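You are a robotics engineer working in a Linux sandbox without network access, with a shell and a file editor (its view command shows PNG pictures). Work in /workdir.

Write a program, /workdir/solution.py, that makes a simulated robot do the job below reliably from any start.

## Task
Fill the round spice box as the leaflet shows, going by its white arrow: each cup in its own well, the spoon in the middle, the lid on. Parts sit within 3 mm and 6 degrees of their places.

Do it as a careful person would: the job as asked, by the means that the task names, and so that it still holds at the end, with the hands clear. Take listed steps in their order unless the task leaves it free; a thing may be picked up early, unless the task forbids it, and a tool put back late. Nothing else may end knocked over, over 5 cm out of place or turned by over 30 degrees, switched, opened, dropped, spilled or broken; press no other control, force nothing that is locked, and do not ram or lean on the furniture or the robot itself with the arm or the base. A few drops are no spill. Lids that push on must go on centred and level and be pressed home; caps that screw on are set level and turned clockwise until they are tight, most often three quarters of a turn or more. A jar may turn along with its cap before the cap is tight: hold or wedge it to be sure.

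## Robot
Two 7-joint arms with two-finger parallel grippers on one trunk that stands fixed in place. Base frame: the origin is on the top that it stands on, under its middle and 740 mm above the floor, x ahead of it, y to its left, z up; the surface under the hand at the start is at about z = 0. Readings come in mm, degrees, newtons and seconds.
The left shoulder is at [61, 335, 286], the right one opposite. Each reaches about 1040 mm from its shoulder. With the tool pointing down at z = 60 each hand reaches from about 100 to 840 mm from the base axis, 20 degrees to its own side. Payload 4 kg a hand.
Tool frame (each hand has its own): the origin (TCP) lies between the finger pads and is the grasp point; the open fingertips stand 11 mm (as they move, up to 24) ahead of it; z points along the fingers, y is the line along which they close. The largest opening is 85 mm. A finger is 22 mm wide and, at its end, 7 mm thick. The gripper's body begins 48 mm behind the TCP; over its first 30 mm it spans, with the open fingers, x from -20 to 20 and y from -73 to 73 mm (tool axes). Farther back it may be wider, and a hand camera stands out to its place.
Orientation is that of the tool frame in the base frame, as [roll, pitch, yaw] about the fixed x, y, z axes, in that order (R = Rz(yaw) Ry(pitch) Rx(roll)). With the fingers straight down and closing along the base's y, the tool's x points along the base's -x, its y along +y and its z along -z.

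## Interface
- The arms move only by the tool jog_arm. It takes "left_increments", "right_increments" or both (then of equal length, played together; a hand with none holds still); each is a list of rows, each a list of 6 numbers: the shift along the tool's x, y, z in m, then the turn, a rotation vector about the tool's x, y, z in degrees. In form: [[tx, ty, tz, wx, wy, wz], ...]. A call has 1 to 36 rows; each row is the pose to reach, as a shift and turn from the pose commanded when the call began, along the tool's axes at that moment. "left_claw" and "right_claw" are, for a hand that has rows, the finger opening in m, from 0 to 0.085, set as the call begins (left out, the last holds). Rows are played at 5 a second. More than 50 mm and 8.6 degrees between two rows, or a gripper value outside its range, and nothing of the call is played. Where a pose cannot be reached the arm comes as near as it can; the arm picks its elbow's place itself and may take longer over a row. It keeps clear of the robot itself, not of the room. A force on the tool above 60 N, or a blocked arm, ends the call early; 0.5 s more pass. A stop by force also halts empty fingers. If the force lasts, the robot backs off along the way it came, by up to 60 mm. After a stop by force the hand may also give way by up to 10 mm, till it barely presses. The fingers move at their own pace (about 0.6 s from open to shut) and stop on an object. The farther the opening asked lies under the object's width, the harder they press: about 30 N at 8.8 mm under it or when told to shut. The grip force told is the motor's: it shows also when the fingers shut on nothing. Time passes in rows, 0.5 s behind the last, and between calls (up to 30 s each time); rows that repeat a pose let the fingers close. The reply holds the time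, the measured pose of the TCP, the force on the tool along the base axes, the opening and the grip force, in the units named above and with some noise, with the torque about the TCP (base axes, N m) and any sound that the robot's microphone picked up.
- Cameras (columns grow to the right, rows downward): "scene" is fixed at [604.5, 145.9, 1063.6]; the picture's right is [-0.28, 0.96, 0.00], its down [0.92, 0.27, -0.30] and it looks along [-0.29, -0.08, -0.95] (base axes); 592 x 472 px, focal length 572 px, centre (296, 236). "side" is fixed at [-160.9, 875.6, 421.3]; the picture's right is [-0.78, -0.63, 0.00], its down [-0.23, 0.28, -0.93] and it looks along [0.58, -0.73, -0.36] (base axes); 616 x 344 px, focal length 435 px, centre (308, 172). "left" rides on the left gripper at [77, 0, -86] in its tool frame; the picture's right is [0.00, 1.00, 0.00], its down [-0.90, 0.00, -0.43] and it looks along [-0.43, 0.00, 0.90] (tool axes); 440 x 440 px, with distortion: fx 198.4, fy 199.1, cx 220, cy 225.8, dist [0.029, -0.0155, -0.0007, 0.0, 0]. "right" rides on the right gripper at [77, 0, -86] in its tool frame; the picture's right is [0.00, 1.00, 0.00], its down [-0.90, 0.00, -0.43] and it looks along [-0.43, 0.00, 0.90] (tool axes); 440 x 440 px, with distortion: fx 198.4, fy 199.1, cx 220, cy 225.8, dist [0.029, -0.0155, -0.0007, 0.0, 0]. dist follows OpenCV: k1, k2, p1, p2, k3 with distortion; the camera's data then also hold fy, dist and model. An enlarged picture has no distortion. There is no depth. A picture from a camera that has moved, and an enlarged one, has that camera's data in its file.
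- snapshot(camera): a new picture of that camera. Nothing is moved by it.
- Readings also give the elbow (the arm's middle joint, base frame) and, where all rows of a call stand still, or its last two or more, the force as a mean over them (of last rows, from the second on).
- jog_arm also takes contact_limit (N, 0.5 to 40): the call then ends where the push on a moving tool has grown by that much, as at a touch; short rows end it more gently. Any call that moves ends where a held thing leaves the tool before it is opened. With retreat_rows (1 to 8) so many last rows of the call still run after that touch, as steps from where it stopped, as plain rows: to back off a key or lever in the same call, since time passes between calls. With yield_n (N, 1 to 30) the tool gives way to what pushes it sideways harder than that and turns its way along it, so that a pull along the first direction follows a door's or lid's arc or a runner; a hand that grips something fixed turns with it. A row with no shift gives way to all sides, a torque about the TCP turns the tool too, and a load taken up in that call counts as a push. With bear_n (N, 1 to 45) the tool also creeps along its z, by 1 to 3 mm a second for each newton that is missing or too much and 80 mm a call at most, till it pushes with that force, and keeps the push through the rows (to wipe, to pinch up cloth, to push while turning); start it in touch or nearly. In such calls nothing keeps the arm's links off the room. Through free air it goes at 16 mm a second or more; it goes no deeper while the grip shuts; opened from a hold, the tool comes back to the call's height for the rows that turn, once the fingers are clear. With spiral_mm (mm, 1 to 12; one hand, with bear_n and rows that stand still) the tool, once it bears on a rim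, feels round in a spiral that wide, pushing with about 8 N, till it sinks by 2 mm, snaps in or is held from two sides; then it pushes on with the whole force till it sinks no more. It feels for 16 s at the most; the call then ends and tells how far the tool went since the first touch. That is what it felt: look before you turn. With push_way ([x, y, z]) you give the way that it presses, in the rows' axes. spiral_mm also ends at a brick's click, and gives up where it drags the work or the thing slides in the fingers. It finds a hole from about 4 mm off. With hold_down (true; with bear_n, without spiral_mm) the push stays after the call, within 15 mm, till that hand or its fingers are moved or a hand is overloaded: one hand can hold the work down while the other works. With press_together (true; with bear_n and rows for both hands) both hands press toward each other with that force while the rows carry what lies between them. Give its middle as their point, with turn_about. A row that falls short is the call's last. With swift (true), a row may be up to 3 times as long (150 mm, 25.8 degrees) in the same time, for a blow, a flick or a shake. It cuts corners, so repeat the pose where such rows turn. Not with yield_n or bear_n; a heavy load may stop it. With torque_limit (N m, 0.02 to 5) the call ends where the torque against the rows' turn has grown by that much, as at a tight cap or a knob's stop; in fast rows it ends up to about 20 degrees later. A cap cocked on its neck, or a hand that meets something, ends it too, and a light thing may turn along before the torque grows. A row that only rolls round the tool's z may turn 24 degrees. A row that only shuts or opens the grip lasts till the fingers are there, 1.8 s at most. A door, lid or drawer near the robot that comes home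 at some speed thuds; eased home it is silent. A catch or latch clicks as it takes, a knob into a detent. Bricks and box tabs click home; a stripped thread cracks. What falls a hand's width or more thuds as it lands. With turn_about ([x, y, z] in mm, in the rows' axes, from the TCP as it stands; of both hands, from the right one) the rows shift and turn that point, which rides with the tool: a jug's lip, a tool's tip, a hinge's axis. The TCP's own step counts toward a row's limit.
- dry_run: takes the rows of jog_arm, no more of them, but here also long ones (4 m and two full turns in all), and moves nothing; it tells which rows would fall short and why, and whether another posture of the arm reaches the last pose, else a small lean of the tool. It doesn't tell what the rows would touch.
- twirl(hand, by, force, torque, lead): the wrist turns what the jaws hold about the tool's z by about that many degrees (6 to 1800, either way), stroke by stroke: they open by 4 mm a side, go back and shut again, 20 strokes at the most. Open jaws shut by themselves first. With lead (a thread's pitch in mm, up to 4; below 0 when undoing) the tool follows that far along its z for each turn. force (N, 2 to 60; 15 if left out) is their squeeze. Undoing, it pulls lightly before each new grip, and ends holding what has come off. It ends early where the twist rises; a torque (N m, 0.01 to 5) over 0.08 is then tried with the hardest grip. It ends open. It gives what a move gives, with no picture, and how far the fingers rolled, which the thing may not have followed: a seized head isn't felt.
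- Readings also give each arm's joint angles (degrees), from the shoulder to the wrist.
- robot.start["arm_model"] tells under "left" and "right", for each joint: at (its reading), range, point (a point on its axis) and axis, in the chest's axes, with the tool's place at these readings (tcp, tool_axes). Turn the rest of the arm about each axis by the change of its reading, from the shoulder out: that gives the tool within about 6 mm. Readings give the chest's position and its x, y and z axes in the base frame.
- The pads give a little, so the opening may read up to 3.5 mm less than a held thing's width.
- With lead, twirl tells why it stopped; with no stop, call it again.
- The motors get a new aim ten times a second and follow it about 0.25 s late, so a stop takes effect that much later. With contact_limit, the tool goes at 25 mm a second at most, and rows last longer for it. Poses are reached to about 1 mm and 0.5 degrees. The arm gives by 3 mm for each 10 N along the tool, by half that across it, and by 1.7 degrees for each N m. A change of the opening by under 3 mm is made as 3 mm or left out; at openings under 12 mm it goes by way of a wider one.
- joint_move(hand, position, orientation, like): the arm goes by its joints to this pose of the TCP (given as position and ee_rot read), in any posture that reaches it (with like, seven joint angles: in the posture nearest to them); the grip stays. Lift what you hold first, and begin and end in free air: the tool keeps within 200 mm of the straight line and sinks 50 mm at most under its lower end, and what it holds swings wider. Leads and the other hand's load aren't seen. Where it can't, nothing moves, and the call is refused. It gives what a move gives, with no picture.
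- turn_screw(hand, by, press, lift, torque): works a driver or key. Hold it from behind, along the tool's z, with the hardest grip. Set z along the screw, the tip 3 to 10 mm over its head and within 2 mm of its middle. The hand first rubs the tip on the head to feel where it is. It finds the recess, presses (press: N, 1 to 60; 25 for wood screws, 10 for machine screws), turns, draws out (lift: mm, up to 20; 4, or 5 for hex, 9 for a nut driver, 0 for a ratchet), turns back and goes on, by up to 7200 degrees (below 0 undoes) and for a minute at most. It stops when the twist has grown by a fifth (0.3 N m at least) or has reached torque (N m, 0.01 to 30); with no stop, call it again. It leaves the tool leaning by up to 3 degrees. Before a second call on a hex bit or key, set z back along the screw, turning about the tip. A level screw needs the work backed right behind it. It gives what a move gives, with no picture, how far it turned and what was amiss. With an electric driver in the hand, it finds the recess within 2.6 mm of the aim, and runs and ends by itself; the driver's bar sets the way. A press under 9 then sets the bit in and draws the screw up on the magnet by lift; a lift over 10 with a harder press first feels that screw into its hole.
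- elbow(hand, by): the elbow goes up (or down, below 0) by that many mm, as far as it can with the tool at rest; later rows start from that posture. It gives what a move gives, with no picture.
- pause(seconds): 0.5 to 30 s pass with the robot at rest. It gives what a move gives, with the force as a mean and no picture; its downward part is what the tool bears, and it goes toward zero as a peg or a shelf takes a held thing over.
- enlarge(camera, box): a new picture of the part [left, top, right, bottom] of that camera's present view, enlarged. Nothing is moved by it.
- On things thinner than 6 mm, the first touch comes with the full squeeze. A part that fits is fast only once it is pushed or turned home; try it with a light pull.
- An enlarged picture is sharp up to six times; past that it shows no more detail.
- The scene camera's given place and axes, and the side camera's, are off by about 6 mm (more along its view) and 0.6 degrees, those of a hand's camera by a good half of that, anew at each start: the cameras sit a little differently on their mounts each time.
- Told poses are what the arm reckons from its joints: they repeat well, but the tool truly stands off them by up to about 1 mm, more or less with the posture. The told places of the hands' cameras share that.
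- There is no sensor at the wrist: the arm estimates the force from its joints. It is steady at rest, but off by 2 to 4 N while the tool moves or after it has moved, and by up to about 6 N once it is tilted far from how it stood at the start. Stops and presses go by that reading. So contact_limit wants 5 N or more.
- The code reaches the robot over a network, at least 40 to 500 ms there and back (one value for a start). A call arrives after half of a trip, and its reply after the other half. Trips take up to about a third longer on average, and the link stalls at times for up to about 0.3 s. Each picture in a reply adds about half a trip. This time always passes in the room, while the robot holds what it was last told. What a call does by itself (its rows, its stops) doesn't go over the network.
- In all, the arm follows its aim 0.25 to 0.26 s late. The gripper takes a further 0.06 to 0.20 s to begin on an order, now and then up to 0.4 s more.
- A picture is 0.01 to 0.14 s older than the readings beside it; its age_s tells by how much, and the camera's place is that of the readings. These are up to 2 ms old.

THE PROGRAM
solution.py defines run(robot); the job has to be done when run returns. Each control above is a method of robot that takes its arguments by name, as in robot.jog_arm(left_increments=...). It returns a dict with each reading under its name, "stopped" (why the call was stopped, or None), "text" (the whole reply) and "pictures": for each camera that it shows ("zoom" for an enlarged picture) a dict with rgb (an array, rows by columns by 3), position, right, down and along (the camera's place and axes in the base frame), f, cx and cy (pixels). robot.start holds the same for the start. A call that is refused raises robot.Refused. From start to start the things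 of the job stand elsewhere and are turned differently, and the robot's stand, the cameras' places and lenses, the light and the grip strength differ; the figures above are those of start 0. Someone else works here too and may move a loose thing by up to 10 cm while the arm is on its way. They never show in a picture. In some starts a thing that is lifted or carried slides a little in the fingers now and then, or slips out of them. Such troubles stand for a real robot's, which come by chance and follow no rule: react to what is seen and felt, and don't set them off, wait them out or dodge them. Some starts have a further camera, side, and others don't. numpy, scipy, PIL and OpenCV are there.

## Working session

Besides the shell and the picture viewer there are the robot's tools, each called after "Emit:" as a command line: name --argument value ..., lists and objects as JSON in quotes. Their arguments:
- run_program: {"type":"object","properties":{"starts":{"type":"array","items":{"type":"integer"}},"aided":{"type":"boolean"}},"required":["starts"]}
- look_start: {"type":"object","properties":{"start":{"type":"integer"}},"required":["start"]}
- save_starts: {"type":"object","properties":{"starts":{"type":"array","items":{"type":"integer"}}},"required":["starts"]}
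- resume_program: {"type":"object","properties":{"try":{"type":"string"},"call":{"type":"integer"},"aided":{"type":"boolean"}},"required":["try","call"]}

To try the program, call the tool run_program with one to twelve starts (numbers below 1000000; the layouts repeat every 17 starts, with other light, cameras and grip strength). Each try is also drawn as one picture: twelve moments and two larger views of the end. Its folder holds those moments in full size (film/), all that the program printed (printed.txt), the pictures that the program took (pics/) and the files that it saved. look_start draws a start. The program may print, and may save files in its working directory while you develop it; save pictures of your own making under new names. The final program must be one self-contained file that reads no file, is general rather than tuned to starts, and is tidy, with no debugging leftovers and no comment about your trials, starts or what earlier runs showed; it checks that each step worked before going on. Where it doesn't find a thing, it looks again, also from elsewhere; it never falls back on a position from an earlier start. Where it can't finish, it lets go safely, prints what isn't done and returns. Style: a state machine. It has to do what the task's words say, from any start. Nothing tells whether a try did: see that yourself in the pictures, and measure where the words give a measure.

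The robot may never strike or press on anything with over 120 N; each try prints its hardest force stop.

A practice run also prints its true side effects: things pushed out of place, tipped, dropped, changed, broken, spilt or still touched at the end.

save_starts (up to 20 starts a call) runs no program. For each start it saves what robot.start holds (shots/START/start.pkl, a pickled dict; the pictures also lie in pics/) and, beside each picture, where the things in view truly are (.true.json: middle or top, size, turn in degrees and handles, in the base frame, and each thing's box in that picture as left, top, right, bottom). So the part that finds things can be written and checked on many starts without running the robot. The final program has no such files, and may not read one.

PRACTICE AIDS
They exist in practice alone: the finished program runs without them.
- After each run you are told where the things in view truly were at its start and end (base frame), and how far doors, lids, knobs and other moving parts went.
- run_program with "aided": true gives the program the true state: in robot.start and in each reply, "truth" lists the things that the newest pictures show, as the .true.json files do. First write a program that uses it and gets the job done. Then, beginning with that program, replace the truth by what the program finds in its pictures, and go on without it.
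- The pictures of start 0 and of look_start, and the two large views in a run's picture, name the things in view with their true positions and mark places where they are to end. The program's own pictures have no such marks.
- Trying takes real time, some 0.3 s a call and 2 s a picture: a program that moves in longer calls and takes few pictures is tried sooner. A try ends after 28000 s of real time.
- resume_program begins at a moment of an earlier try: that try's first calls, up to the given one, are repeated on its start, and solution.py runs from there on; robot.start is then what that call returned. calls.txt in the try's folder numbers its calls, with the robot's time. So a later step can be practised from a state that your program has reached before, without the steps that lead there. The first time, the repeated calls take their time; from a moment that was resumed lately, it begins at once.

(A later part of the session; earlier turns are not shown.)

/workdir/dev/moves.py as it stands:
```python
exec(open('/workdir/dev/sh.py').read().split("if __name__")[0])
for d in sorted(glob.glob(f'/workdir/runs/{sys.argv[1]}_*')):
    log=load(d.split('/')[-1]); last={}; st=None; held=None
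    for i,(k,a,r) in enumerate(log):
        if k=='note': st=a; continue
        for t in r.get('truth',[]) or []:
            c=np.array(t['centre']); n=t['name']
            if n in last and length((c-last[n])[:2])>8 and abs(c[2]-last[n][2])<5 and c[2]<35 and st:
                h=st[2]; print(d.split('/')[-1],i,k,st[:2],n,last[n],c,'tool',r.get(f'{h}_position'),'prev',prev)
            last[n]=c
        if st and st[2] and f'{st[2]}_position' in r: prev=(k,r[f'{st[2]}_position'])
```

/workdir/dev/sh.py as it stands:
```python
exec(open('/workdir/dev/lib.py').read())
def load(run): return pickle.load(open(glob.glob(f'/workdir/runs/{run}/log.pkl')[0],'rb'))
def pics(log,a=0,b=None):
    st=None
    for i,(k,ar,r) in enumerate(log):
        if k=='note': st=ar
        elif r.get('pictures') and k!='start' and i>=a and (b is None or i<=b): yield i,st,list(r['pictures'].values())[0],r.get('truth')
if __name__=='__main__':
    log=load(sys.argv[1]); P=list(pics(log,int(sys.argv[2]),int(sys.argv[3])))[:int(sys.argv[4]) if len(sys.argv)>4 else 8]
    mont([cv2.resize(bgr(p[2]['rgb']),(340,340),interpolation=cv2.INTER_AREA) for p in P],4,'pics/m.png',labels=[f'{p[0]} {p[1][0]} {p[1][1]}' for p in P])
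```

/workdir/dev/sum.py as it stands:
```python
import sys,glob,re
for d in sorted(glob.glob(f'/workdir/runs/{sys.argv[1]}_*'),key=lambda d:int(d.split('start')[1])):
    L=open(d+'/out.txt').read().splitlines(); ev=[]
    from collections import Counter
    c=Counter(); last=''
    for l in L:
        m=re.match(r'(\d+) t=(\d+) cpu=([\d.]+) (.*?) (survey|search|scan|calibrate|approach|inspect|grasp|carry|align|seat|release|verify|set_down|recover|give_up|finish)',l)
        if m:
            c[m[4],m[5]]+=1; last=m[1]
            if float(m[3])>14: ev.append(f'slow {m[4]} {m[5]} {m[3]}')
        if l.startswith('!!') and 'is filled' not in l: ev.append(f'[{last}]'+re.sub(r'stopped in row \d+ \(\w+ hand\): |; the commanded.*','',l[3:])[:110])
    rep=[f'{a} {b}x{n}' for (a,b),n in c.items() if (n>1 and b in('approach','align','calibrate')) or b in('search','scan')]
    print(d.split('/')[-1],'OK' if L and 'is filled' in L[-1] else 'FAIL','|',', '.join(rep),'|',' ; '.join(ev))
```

```bash
cd /workdir; export OMP_NUM_THREADS=1; python3 dev/sum.py 024 | cut -c1-250; python3 dev/moves.py 024 | cut -c1-170; sed -n 2,42p runs/024_start320/out.txt | cut -c1-150; awk '/lid approach/{f=1} f' runs/024_start319/out.txt | cut -c1-150 | head -24; awk '/rock sugar approach/{f=1} f' runs/024_start323/out.txt | cut -c1-150 | head -12
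```

```text
024_start309 OK |  | 
024_start310 OK | rose petal approachx3, clove approachx2, rock sugar approachx2, lid approachx2 | [62]rose petal: the held thing left the tool ; [109]clove: the held thing left the tool ; [241]rock sugar: the held thing left the tool
024_start317 OK | rose petal searchx1 | 
024_start318 OK | rose petal approachx2, dried peel approachx2 | [155]dried peel: it has been moved
024_start319 OK | lid approachx3 | [311]lid: it has been moved ; [321]lid: it is not where it was seen
024_start320 OK | cardamom alignx2, rose petal approachx2, rose petal alignx2 | [39]cardamom: it did not go all the way down ; [86]rose petal: it did not go all the way down
024_start321 OK | chilli approachx2, lid approachx2 | [237]chilli: it has been moved
024_start322 OK | rose petal searchx3 | 
024_start323 OK | rock sugar approachx2, lid approachx2 | [205]rock sugar: it is not where it was seen
024_start324 OK | cardamom approachx2 | 
024_start310 41 jog_arm ('seat', 'cardamom') chai glass [ 349.  -48. -355.] [ 264.  -48. -355.] tool [408.4, 20.5, 59.4] prev ('jog_arm', [407.9, 21.1, 89.6])
024_start310 42 jog_arm ('seat', 'cardamom') chai glass [ 264.  -48. -355.] [ 349.  -48. -355.] tool [407.8, 20.5, 45.0] prev ('jog_arm', [408.4, 20.5, 59.4])
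024_start310 42 jog_arm ('seat', 'cardamom') chai glass [ 349.  -48. -355.] [ 264.  -48. -355.] tool [407.8, 20.5, 45.0] prev ('jog_arm', [408.4, 20.5, 59.4])
024_start310 44 jog_arm ('release', 'cardamom') chai glass [ 264.  -48. -355.] [ 349.  -48. -355.] tool [407.8, 20.5, 44.9] prev ('jog_arm', [407.8, 20.5, 45.0])
024_start310 44 jog_arm ('release', 'cardamom') chai glass [ 349.  -48. -355.] [ 264.  -48. -355.] tool [407.8, 20.5, 44.9] prev ('jog_arm', [407.8, 20.5, 45.0])
024_start310 67 jog_arm ('grasp', 'rose petal') rose petal cup [165. 254.  16.] [173. 255.  16.] tool [169.1, 250.8, 87.4] prev ('jog_arm', [168.7, 251.3, 39.5])
024_start310 94 jog_arm ('seat', 'rose petal') chai glass [ 264.  -48. -355.] [ 349.  -48. -355.] tool [450.5, -27.2, 62.6] prev ('jog_arm', [450.5, -27.1, 92.3])
024_start310 94 jog_arm ('seat', 'rose petal') chai glass [ 349.  -48. -355.] [ 349. -133. -355.] tool [450.5, -27.2, 62.6] prev ('jog_arm', [450.5, -27.1, 92.3])
024_start310 95 jog_arm ('seat', 'rose petal') chai glass [ 349. -133. -355.] [ 349.  -48. -355.] tool [450.2, -27.4, 47.4] prev ('jog_arm', [450.5, -27.2, 62.6])
024_start310 95 jog_arm ('seat', 'rose petal') chai glass [ 349.  -48. -355.] [ 349. -133. -355.] tool [450.2, -27.4, 47.4] prev ('jog_arm', [450.5, -27.2, 62.6])
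024_start310 95 jog_arm ('seat', 'rose petal') chai glass [ 349. -133. -355.] [ 264.  -48. -355.] tool [450.2, -27.4, 47.4] prev ('jog_arm', [450.5, -27.2, 62.6])
024_start310 97 jog_arm ('release', 'rose petal') chai glass [ 264.  -48. -355.] [ 349.  -48. -355.] tool [450.2, -27.4, 47.4] prev ('jog_arm', [450.2, -27.4, 47.4])
024_start310 97 jog_arm ('release', 'rose petal') chai glass [ 349.  -48. -355.] [ 349. -133. -355.] tool [450.2, -27.4, 47.4] prev ('jog_arm', [450.2, -27.4, 47.4])
024_start310 97 jog_arm ('release', 'rose petal') chai glass [ 349. -133. -355.] [ 264.  -48. -355.] tool [450.2, -27.4, 47.4] prev ('jog_arm', [450.2, -27.4, 47.4])
024_start310 139 jog_arm ('seat', 'clove') chai glass [ 264.  -48. -355.] [ 349.  -48. -355.] tool [440.8, -84.9, 59.9] prev ('jog_arm', [441.2, -84.7, 90.2])
024_start310 139 jog_arm ('seat', 'clove') chai glass [ 349.  -48. -355.] [ 349. -133. -355.] tool [440.8, -84.9, 59.9] prev ('jog_arm', [441.2, -84.7, 90.2])
024_start310 140 jog_arm ('seat', 'clove') chai glass [ 349. -133. -355.] [ 349.  -48. -355.] tool [441.2, -85.1, 44.7] prev ('jog_arm', [440.8, -84.9, 59.9])
024_start310 140 jog_arm ('seat', 'clove') chai glass [ 349.  -48. -355.] [ 349. -133. -355.] tool [441.2, -85.1, 44.7] prev ('jog_arm', [440.8, -84.9, 59.9])
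024_start310 140 jog_arm ('seat', 'clove') chai glass [ 349. -133. -355.] [ 264.  -48. -355.] tool [441.2, -85.1, 44.7] prev ('jog_arm', [440.8, -84.9, 59.9])
024_start310 142 jog_arm ('release', 'clove') chai glass [ 264.  -48. -355.] [ 349.  -48. -355.] tool [441.2, -85.1, 44.7] prev ('jog_arm', [441.2, -85.1, 44.7])
024_start310 142 jog_arm ('release', 'clove') chai glass [ 349.  -48. -355.] [ 349. -133. -355.] tool [441.2, -85.1, 44.7] prev ('jog_arm', [441.2, -85.1, 44.7])
024_start310 142 jog_arm ('release', 'clove') chai glass [ 349. -133. -355.] [ 264.  -48. -355.] tool [441.2, -85.1, 44.7] prev ('jog_arm', [441.2, -85.1, 44.7])
024_start310 168 jog_arm ('seat', 'turmeric') chai glass [ 264.  -48. -355.] [ 349. -133. -355.] tool [397.1, -121.3, 62.3] prev ('jog_arm', [396.9, -121.6, 91.6])
024_start310 168 jog_arm ('seat', 'turmeric') chai glass [ 349. -133. -355.] [ 349.  -48. -355.] tool [397.1, -121.3, 62.3] prev ('jog_arm', [396.9, -121.6, 91.6])
024_start310 168 jog_arm ('seat', 'turmeric') chai glass [ 349.  -48. -355.] [ 264. -133. -355.] tool [397.1, -121.3, 62.3] prev ('jog_arm', [396.9, -121.6, 91.6])
024_start310 169 jog_arm ('seat', 'turmeric') chai glass [ 264. -133. -355.] [ 349. -133. -355.] tool [397.0, -121.3, 46.6] prev ('jog_arm', [397.1, -121.3, 62.3])
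024_start310 169 jog_arm ('seat', 'turmeric') chai glass [ 349. -133. -355.] [ 349.  -48. -355.] tool [397.0, -121.3, 46.6] prev ('jog_arm', [397.1, -121.3, 62.3])
024_start310 169 jog_arm ('seat', 'turmeric') chai glass [ 349.  -48. -355.] [ 264. -133. -355.] tool [397.0, -121.3, 46.6] prev ('jog_arm', [397.1, -121.3, 62.3])
024_start310 171 jog_arm ('release', 'turmeric') chai glass [ 264. -133. -355.] [ 349. -133. -355.] tool [396.9, -121.4, 42.5] prev ('jog_arm', [397.0, -121.3, 46.6])
024_start310 171 jog_arm ('release', 'turmeric') chai glass [ 349. -133. -355.] [ 349.  -48. -355.] tool [396.9, -121.4, 42.5] prev ('jog_arm', [397.0, -121.3, 46.6])
024_start310 171 jog_arm ('release', 'turmeric') chai glass [ 349.  -48. -355.] [ 264. -133. -355.] tool [396.9, -121.4, 42.5] prev ('jog_arm', [397.0, -121.3, 46.6])
024_start310 191 jog_arm ('carry', 'dried peel') chai glass [ 264. -133. -355.] [ 349. -133. -355.] tool [335.3, -117.2, 89.5] prev ('jog_arm', [470.1, 139.7, 89.5])
024_start310 197 jog_arm ('seat', 'dried peel') chai glass [ 349. -133. -355.] [ 349.  -48. -355.] tool [335.5, -117.9, 60.3] prev ('jog_arm', [335.7, -117.7, 89.2])
024_start310 197 jog_arm ('seat', 'dried peel') chai glass [ 349.  -48. -355.] [ 264. -133. -355.] tool [335.5, -117.9, 60.3] prev ('jog_arm', [335.7, -117.7, 89.2])
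024_start310 198 jog_arm ('seat', 'dried peel') chai glass [ 264. -133. -355.] [ 349. -133. -355.] tool [336.1, -118.5, 44.7] prev ('jog_arm', [335.5, -117.9, 60.3])
024_start310 198 jog_arm ('seat', 'dried peel') chai glass [ 349. -133. -355.] [ 349.  -48. -355.] tool [336.1, -118.5, 44.7] prev ('jog_arm', [335.5, -117.9, 60.3])
024_start310 198 jog_arm ('seat', 'dried peel') chai glass [ 349.  -48. -355.] [ 264. -133. -355.] tool [336.1, -118.5, 44.7] prev ('jog_arm', [335.5, -117.9, 60.3])
024_start310 200 jog_arm ('release', 'dried peel') chai glass [ 264. -133. -355.] [ 349. -133. -355.] tool [336.1, -118.5, 44.7] prev ('jog_arm', [336.1, -118.5, 44.7])
024_start310 200 jog_arm ('release', 'dried peel') chai glass [ 349. -133. -355.] [ 349.  -48. -355.] tool [336.1, -118.5, 44.7] prev ('jog_arm', [336.1, -118.5, 44.7])
024_start310 200 jog_arm ('release', 'dried peel') chai glass [ 349.  -48. -355.] [ 264. -133. -355.] tool [336.1, -118.5, 44.7] prev ('jog_arm', [336.1, -118.5, 44.7])
024_start310 226 jog_arm ('seat', 'cinnamon') chai glass [ 264. -133. -355.] [ 264.  -48. -355.] tool [296.7, -72.7, 60.7] prev ('jog_arm', [297.6, -72.1, 89.4])
024_start310 226 jog_arm ('seat', 'cinnamon') chai glass [ 264.  -48. -355.] [ 349.  -48. -355.] tool [296.7, -72.7, 60.7] prev ('jog_arm', [297.6, -72.1, 89.4])
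024_start310 226 jog_arm ('seat', 'cinnamon') chai glass [ 349.  -48. -355.] [ 264. -133. -355.] tool [296.7, -72.7, 60.7] prev ('jog_arm', [297.6, -72.1, 89.4])
024_start310 227 jog_arm ('seat', 'cinnamon') chai glass [ 264. -133. -355.] [ 264.  -48. -355.] tool [297.2, -73.1, 45.0] prev ('jog_arm', [296.7, -72.7, 60.7])
024_start310 227 jog_arm ('seat', 'cinnamon') chai glass [ 264.  -48. -355.] [ 349.  -48. -355.] tool [297.2, -73.1, 45.0] prev ('jog_arm', [296.7, -72.7, 60.7])
024_start310 227 jog_arm ('seat', 'cinnamon') chai glass [ 349.  -48. -355.] [ 264. -133. -355.] tool [297.2, -73.1, 45.0] prev ('jog_arm', [296.7, -72.7, 60.7])
024_start310 229 jog_arm ('release', 'cinnamon') chai glass [ 264. -133. -355.] [ 264.  -48. -355.] tool [297.2, -73.1, 45.0] prev ('jog_arm', [297.2, -73.1, 45.0])
024_start310 229 jog_arm ('release', 'cinnamon') chai glass [ 264.  -48. -355.] [ 349.  -48. -355.] tool [297.2, -73.1, 45.0] prev ('jog_arm', [297.2, -73.1, 45.0])
024_start310 229 jog_arm ('release', 'cinnamon') chai glass [ 349.  -48. -355.] [ 264. -133. -355.] tool [297.2, -73.1, 45.0] prev ('jog_arm', [297.2, -73.1, 45.0])
024_start310 270 jog_arm ('seat', 'rock sugar') chai glass [ 264. -133. -355.] [ 264.  -48. -355.] tool [302.0, -13.0, 61.6] prev ('jog_arm', [302.1, -13.5, 89.4])
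024_start310 270 jog_arm ('seat', 'rock sugar') chai glass [ 264.  -48. -355.] [ 349.  -48. -355.] tool [302.0, -13.0, 61.6] prev ('jog_arm', [302.1, -13.5, 89.4])
024_start310 270 jog_arm ('seat', 'rock sugar') chai glass [ 349.  -48. -355.] [ 264. -133. -355.] tool [302.0, -13.0, 61.6] prev ('jog_arm', [302.1, -13.5, 89.4])
024_start310 271 jog_arm ('seat', 'rock sugar') chai glass [ 264. -133. -355.] [ 264.  -48. -355.] tool [302.0, -13.6, 44.8] prev ('jog_arm', [302.0, -13.0, 61.6])
024_start310 271 jog_arm ('seat', 'rock sugar') chai glass [ 264.  -48. -355.] [ 349.  -48. -355.] tool [302.0, -13.6, 44.8] prev ('jog_arm', [302.0, -13.0, 61.6])
024_start310 271 jog_arm ('seat', 'rock sugar') chai glass [ 349.  -48. -355.] [ 264. -133. -355.] tool [302.0, -13.6, 44.8] prev ('jog_arm', [302.0, -13.0, 61.6])
024_start310 273 jog_arm ('release', 'rock sugar') chai glass [ 264. -133. -355.] [ 264.  -48. -355.] tool [302.1, -13.4, 41.5] prev ('jog_arm', [302.0, -13.6, 44.8])
024_start310 273 jog_arm ('release', 'rock sugar') chai glass [ 264.  -48. -355.] [ 349.  -48. -355.] tool [302.1, -13.4, 41.5] prev ('jog_arm', [302.0, -13.6, 44.8])
024_start310 273 jog_arm ('release', 'rock sugar') chai glass [ 349.  -48. -355.] [ 264. -133. -355.] tool [302.1, -13.4, 41.5] prev ('jog_arm', [302.0, -13.6, 44.8])
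024_start310 299 jog_arm ('seat', 'chilli') chai glass [ 264. -133. -355.] [ 349.  -48. -355.] tool [348.2, 25.1, 60.0] prev ('jog_arm', [348.2, 25.4, 89.6])
024_start310 299 jog_arm ('seat', 'chilli') chai glass [ 349.  -48. -355.] [ 264.  -48. -355.] tool [348.2, 25.1, 60.0] prev ('jog_arm', [348.2, 25.4, 89.6])
024_start310 300 jog_arm ('seat', 'chilli') chai glass [ 264.  -48. -355.] [ 349.  -48. -355.] tool [347.9, 25.7, 44.3] prev ('jog_arm', [348.2, 25.1, 60.0])
024_start310 300 jog_arm ('seat', 'chilli') chai glass [ 349.  -48. -355.] [ 264.  -48. -355.] tool [347.9, 25.7, 44.3] prev ('jog_arm', [348.2, 25.1, 60.0])
024_start310 302 jog_arm ('release', 'chilli') chai glass [ 264.  -48. -355.] [ 349.  -48. -355.] tool [348.0, 25.7, 44.3] prev ('jog_arm', [347.9, 25.7, 44.3])
024_start310 302 jog_arm ('release', 'chilli') chai glass [ 349.  -48. -355.] [ 264.  -48. -355.] tool [348.0, 25.7, 44.3] prev ('jog_arm', [347.9, 25.7, 44.3])
024_start310 322 jog_arm ('carry', 'spoon') chai glass [ 264.  -48. -355.] [ 349.  -48. -355.] tool [370.5, -61.0, 82.7] prev ('jog_arm', [388.1, 210.2, 83.2])
024_start310 322 jog_arm ('carry', 'spoon') chai glass [ 349.  -48. -355.] [ 349. -133. -355.] tool [370.5, -61.0, 82.7] prev ('jog_arm', [388.1, 210.2, 83.2])
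024_start310 324 enlarge ('align', 'spoon') chai glass [ 349. -133. -355.] [ 349.  -48. -355.] tool None prev ('jog_arm', [370.5, -61.0, 82.7])
024_start310 324 enlarge ('align', 'spoon') chai glass [ 349.  -48. -355.] [ 349. -133. -355.] tool None prev ('jog_arm', [370.5, -61.0, 82.7])
024_start310 325 enlarge ('align', 'spoon') chai glass [ 349. -133. -355.] [ 349.  -48. -355.] tool None prev ('jog_arm', [370.5, -61.0, 82.7])
024_start310 325 enlarge ('align', 'spoon') chai glass [ 349.  -48. -355.] [ 349. -133. -355.] tool None prev ('jog_arm', [370.5, -61.0, 82.7])
024_start310 327 jog_arm ('seat', 'spoon') chai glass [ 349. -133. -355.] [ 349.  -48. -355.] tool [370.5, -61.0, 83.0] prev ('jog_arm', [370.5, -61.0, 82.7])
024_start310 327 jog_arm ('seat', 'spoon') chai glass [ 349.  -48. -355.] [ 349. -133. -355.] tool [370.5, -61.0, 83.0] prev ('jog_arm', [370.5, -61.0, 82.7])
024_start310 328 jog_arm ('seat', 'spoon') chai glass [ 349. -133. -355.] [ 349.  -48. -355.] tool [370.4, -61.0, 57.1] prev ('jog_arm', [370.5, -61.0, 83.0])
024_start310 328 jog_arm ('seat', 'spoon') chai glass [ 349.  -48. -355.] [ 349. -133. -355.] tool [370.4, -61.0, 57.1] prev ('jog_arm', [370.5, -61.0, 83.0])
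024_start310 328 jog_arm ('seat', 'spoon') chai glass [ 349. -133. -355.] [ 264.  -48. -355.] tool [370.4, -61.0, 57.1] prev ('jog_arm', [370.5, -61.0, 83.0])
024_start310 329 jog_arm ('seat', 'spoon') chai glass [ 264.  -48. -355.] [ 349.  -48. -355.] tool [370.3, -61.1, 44.8] prev ('jog_arm', [370.4, -61.0, 57.1])
024_start310 329 jog_arm ('seat', 'spoon') chai glass [ 349.  -48. -355.] [ 349. -133. -355.] tool [370.3, -61.1, 44.8] prev ('jog_arm', [370.4, -61.0, 57.1])
024_start310 329 jog_arm ('seat', 'spoon') chai glass [ 349. -133. -355.] [ 264.  -48. -355.] tool [370.3, -61.1, 44.8] prev ('jog_arm', [370.4, -61.0, 57.1])
024_start310 331 jog_arm ('release', 'spoon') chai glass [ 264.  -48. -355.] [ 349.  -48. -355.] tool [370.6, -61.4, 44.6] prev ('jog_arm', [370.3, -61.1, 44.8])
024_start310 331 jog_arm ('release', 'spoon') chai glass [ 349.  -48. -355.] [ 349. -133. -355.] tool [370.6, -61.4, 44.6] prev ('jog_arm', [370.3, -61.1, 44.8])
024_start310 331 jog_arm ('release', 'spoon') chai glass [ 349. -133. -355.] [ 264.  -48. -355.] tool [370.6, -61.4, 44.6] prev ('jog_arm', [370.3, -61.1, 44.8])
024_start310 380 jog_arm ('seat', 'lid') chai glass [ 264.  -48. -355.] [ 349.  -48. -355.] tool [371.8, -49.1, 82.9] prev ('jog_arm', [371.5, -49.0, 117.4])
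024_start318 156 jog_arm ('grasp', 'dried peel') dried peel cup [470. 140.  20.] [447. 159.  20.] tool [470.5, 138.9, 70.4] prev ('jog_arm', [476.7, 139.5, 108.1])
024_start319 312 jog_arm ('grasp', 'lid') clear lid [ 319. -257.   31.] [ 229. -253.   31.] tool [319.7, -257.1, 101.6] prev ('jog_arm', [320.4, -254.1, 150.2])
024_start321 238 jog_arm ('grasp', 'chilli') chilli cup [441. 240.  20.] [434. 190.  20.] tool [439.8, 240.4, 69.9] prev ('jog_arm', [440.7, 242.6, 107.9])
024_start324 23 joint_move ('approach', 'cardamom') cardamom cup [388. 404.  20.] [306. 387.  20.] tool [390.2, 409.1, 107.7] prev ('jog_arm', [371.2, 43.6, 180.1])
7 t=56 cpu=6.3 cardamom calibrate [-2.15, -2.07, 0.69, -0.11, 0.05, 0.06] [ 383.1 -155.8    0. ]
22 t=65 cpu=1.1 cardamom approach [402.8 201.4  37.7 210.    0. ] lean 0 CUP crowd 9 cost 54
      measure at [406.9 201.8   4.3] d=[-0.1 -0.1  0.2] rot=[-0.  0. -0.] share=0.94
25 t=65 cpu=0.8 cardamom inspect [406.8 201.7   4.3] yaw -126 pitch 0
      measure at [406.7 201.7   4.1] d=[ 0.  -0.  -0.1] rot=[-0. -0. -0.] share=0.94
28 t=75 cpu=0.1 cardamom grasp 
34 t=84 cpu=1.3 cardamom carry 
      fit_box at [ 382.8 -155.6    0.3] d=[-0.3  0.2  0.3] rot=[-0. -0.  0.] share=0.99
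      held at [406.1 -81.9  52.6] d=[ 4.1 -0.4 -1.2] rot=[ 0.1 -1.9  0. ]
39 t=84 cpu=0.8 cardamom align 
!! cardamom: it did not go all the way down
42 t=92 cpu=0.1 cardamom seat [ 0.3 -0.5 15.7] w 47.7
47 t=95 cpu=1.0 cardamom carry 
      fit_box at [ 382.8 -155.8    0.4] d=[-0.  -0.1  0.4] rot=[-0. -0. -0.] share=0.98
      held at [409.8 -82.2  49.1] d=[-3.8  0.6 -3.8] rot=[-0.5  2.1  0. ]
49 t=95 cpu=0.8 cardamom align 
52 t=102 cpu=0.0 cardamom seat [-0.1 -0.   0.4] w 47.7
56 t=106 cpu=0.0 cardamom release 
      fit_box at [ 382.8 -155.8    0.2] d=[ 0.  -0.1  0.2] rot=[-0.  0.  0.] share=0.98
      measure at [409.9 -83.1   8.5] d=[ 0. -0.  0.] rot=[-0.1 -0.1  0. ] share=0.96
59 t=106 cpu=0.3 cardamom verify 
63 t=113 cpu=1.1 rose petal approach [165.7 271.1  40.3 170.   32. ] lean 32 CUP crowd 8 cost 104
      measure at [167.8 262.5   0.3] d=[-0.   0.  -0.1] rot=[ 0.  0. -0.] share=1.00
66 t=113 cpu=0.4 rose petal inspect [167.8 262.5   0.3] yaw -79 pitch 0
69 t=118 cpu=1.0 rose petal approach [171.5 256.2  38.6 120.9  32. ] lean 32 CUP crowd 12 cost 90
      measure at [168.2 262.2   0.4] d=[ 0. -0. -0.] rot=[ 0.  0. -0.] share=0.98
72 t=118 cpu=0.4 rose petal inspect [168.2 262.2   0.4] yaw -56 pitch 0
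      measure at [168.3 262.4   0.6] d=[ 0.  -0.1 -0.5] rot=[ 0.  0. -0.] share=0.81
75 t=128 cpu=0.1 rose petal grasp 
81 t=138 cpu=1.3 rose petal carry 
      fit_box at [ 382.7 -155.5   -0.3] d=[-0.1  0.3 -0.3] rot=[ 0. -0. -0.] share=1.00
      held at [ 453.5 -123.9   50.9] d=[ 0.4 -0.6 -3.7] rot=[ 0.6 -2.4  0. ]
86 t=138 cpu=0.3 rose petal align 
!! rose petal: it did not go all the way down
89 t=147 cpu=0.1 rose petal seat [ 0.3 -0.1  7.8] w 47.7
94 t=149 cpu=1.4 rose petal carry 
      fit_box at [ 383.4 -156.1   -0.3] d=[ 0.6 -0.6 -0.3] rot=[ 0.  -0.  -0.3] share=1.00
      held at [ 452.6 -122.6   50.8] d=[0.1 0.2 0.4] rot=[-0.2  0.2  0. ]
96 t=149 cpu=0.4 rose petal align 
99 t=157 cpu=0.0 rose petal seat [ 0.1 -0.4 -0.1] w 47.7
103 t=161 cpu=0.0 rose petal release 
305 t=393 cpu=1.1 lid approach [ 320.2 -254.1   69.9  310.     0. ] lean 0 LID crowd 4 cost 71
      measure at [ 320.  -257.4    0.3] d=[ 0.  -0.   0.1] rot=[0. 0. 0.] share=0.86
308 t=393 cpu=0.4 lid inspect [ 320.  -257.2    0.3] yaw 109 pitch 0
      measure at [ 320.4 -257.3    0.5] d=[ 0.1 -0.1  0.1] rot=[-0.   0.1 -0. ] share=0.02
311 t=395 cpu=0.1 lid grasp 
!! lid: it has been moved
314 t=398 cpu=0.2 lid recover 
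318 t=401 cpu=1.0 lid approach [ 320.  -257.2   71.3  309.2    0. ] lean 0 LID crowd 4 cost 69
      measure at [ 320.5 -258.4   -0.3] d=[ 0.4 -0.4 -0.2] rot=[ 0.1 -0.1  0. ] share=0.03
      measure at [ 313.9 -253.3   19.6] d=[ 0.  -0.1  0. ] rot=[ 0.1 -0.  -0. ] share=0.06
321 t=405 cpu=6.0 lid inspect 
!! lid: it is not where it was seen
327 t=413 cpu=0.8 lid recover 
331 t=428 cpu=1.4 lid approach [ 233.5 -253.2   73.9  200.    12. ] lean 12 LID crowd 4 cost 105
      measure at [ 229.3 -253.7    0.4] d=[0. 0. 0.] rot=[ 0.  0. -0.] share=0.91
334 t=428 cpu=1.0 lid inspect [ 229.4 -253.8    0.4] yaw -23 pitch 0
      measure at [ 229.4 -253.8    0.2] d=[ 0. -0.  0.] rot=[ 0. -0.  0.] share=0.95
337 t=438 cpu=0.1 lid grasp 
343 t=442 cpu=0.9 lid carry 
      fit_box at [318.7  -3.1   0.1] d=[ 0.1 -0.   0.1] rot=[-0.   0.   0.1] share=0.92
      held at [318.2  -4.2  55.3] d=[ 0.3  0.6 -0.4] rot=[-0.3  0.2  0. ]
346 t=442 cpu=0.5 lid align 
348 t=451 cpu=0.0 lid seat [ 0.   0.2 -0.3] w 25.5
352 t=455 cpu=0.0 lid release 
202 t=289 cpu=0.7 rock sugar approach [498.1 384.4  37.8  90.    0. ] lean 0 CUP crowd 5 cost 49
      measure at [496.8 383.    3.6] d=[-0.1 -0.4  0.1] rot=[ 0.  -0.1  0. ] share=0.09
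      measure at [477.9 398.   13.4] d=[-0.3  0.2  0.3] rot=[-0.6  0.6  0.7] share=0.12
205 t=293 cpu=3.7 rock sugar inspect 
!! rock sugar: it is not where it was seen
211 t=299 cpu=1.3 rock sugar recover 
215 t=307 cpu=1.0 rock sugar approach [307.7 359.5  39.8 150.   12. ] lean 12 CUP crowd 5 cost 65
      measure at [306.3 361.1   4.7] d=[-0.3 -0.   0.3] rot=[-0.1  0.4 -0. ] share=0.90
218 t=307 cpu=0.6 rock sugar inspect [306.6 361.2   4.7] yaw 17 pitch 0
      measure at [305.9 361.    4. ] d=[-0.2  0.  -0.1] rot=[0.  0.5 0. ] share=0.89
221 t=318 cpu=0.1 rock sugar grasp 
227 t=323 cpu=1.0 rock sugar carry 
```

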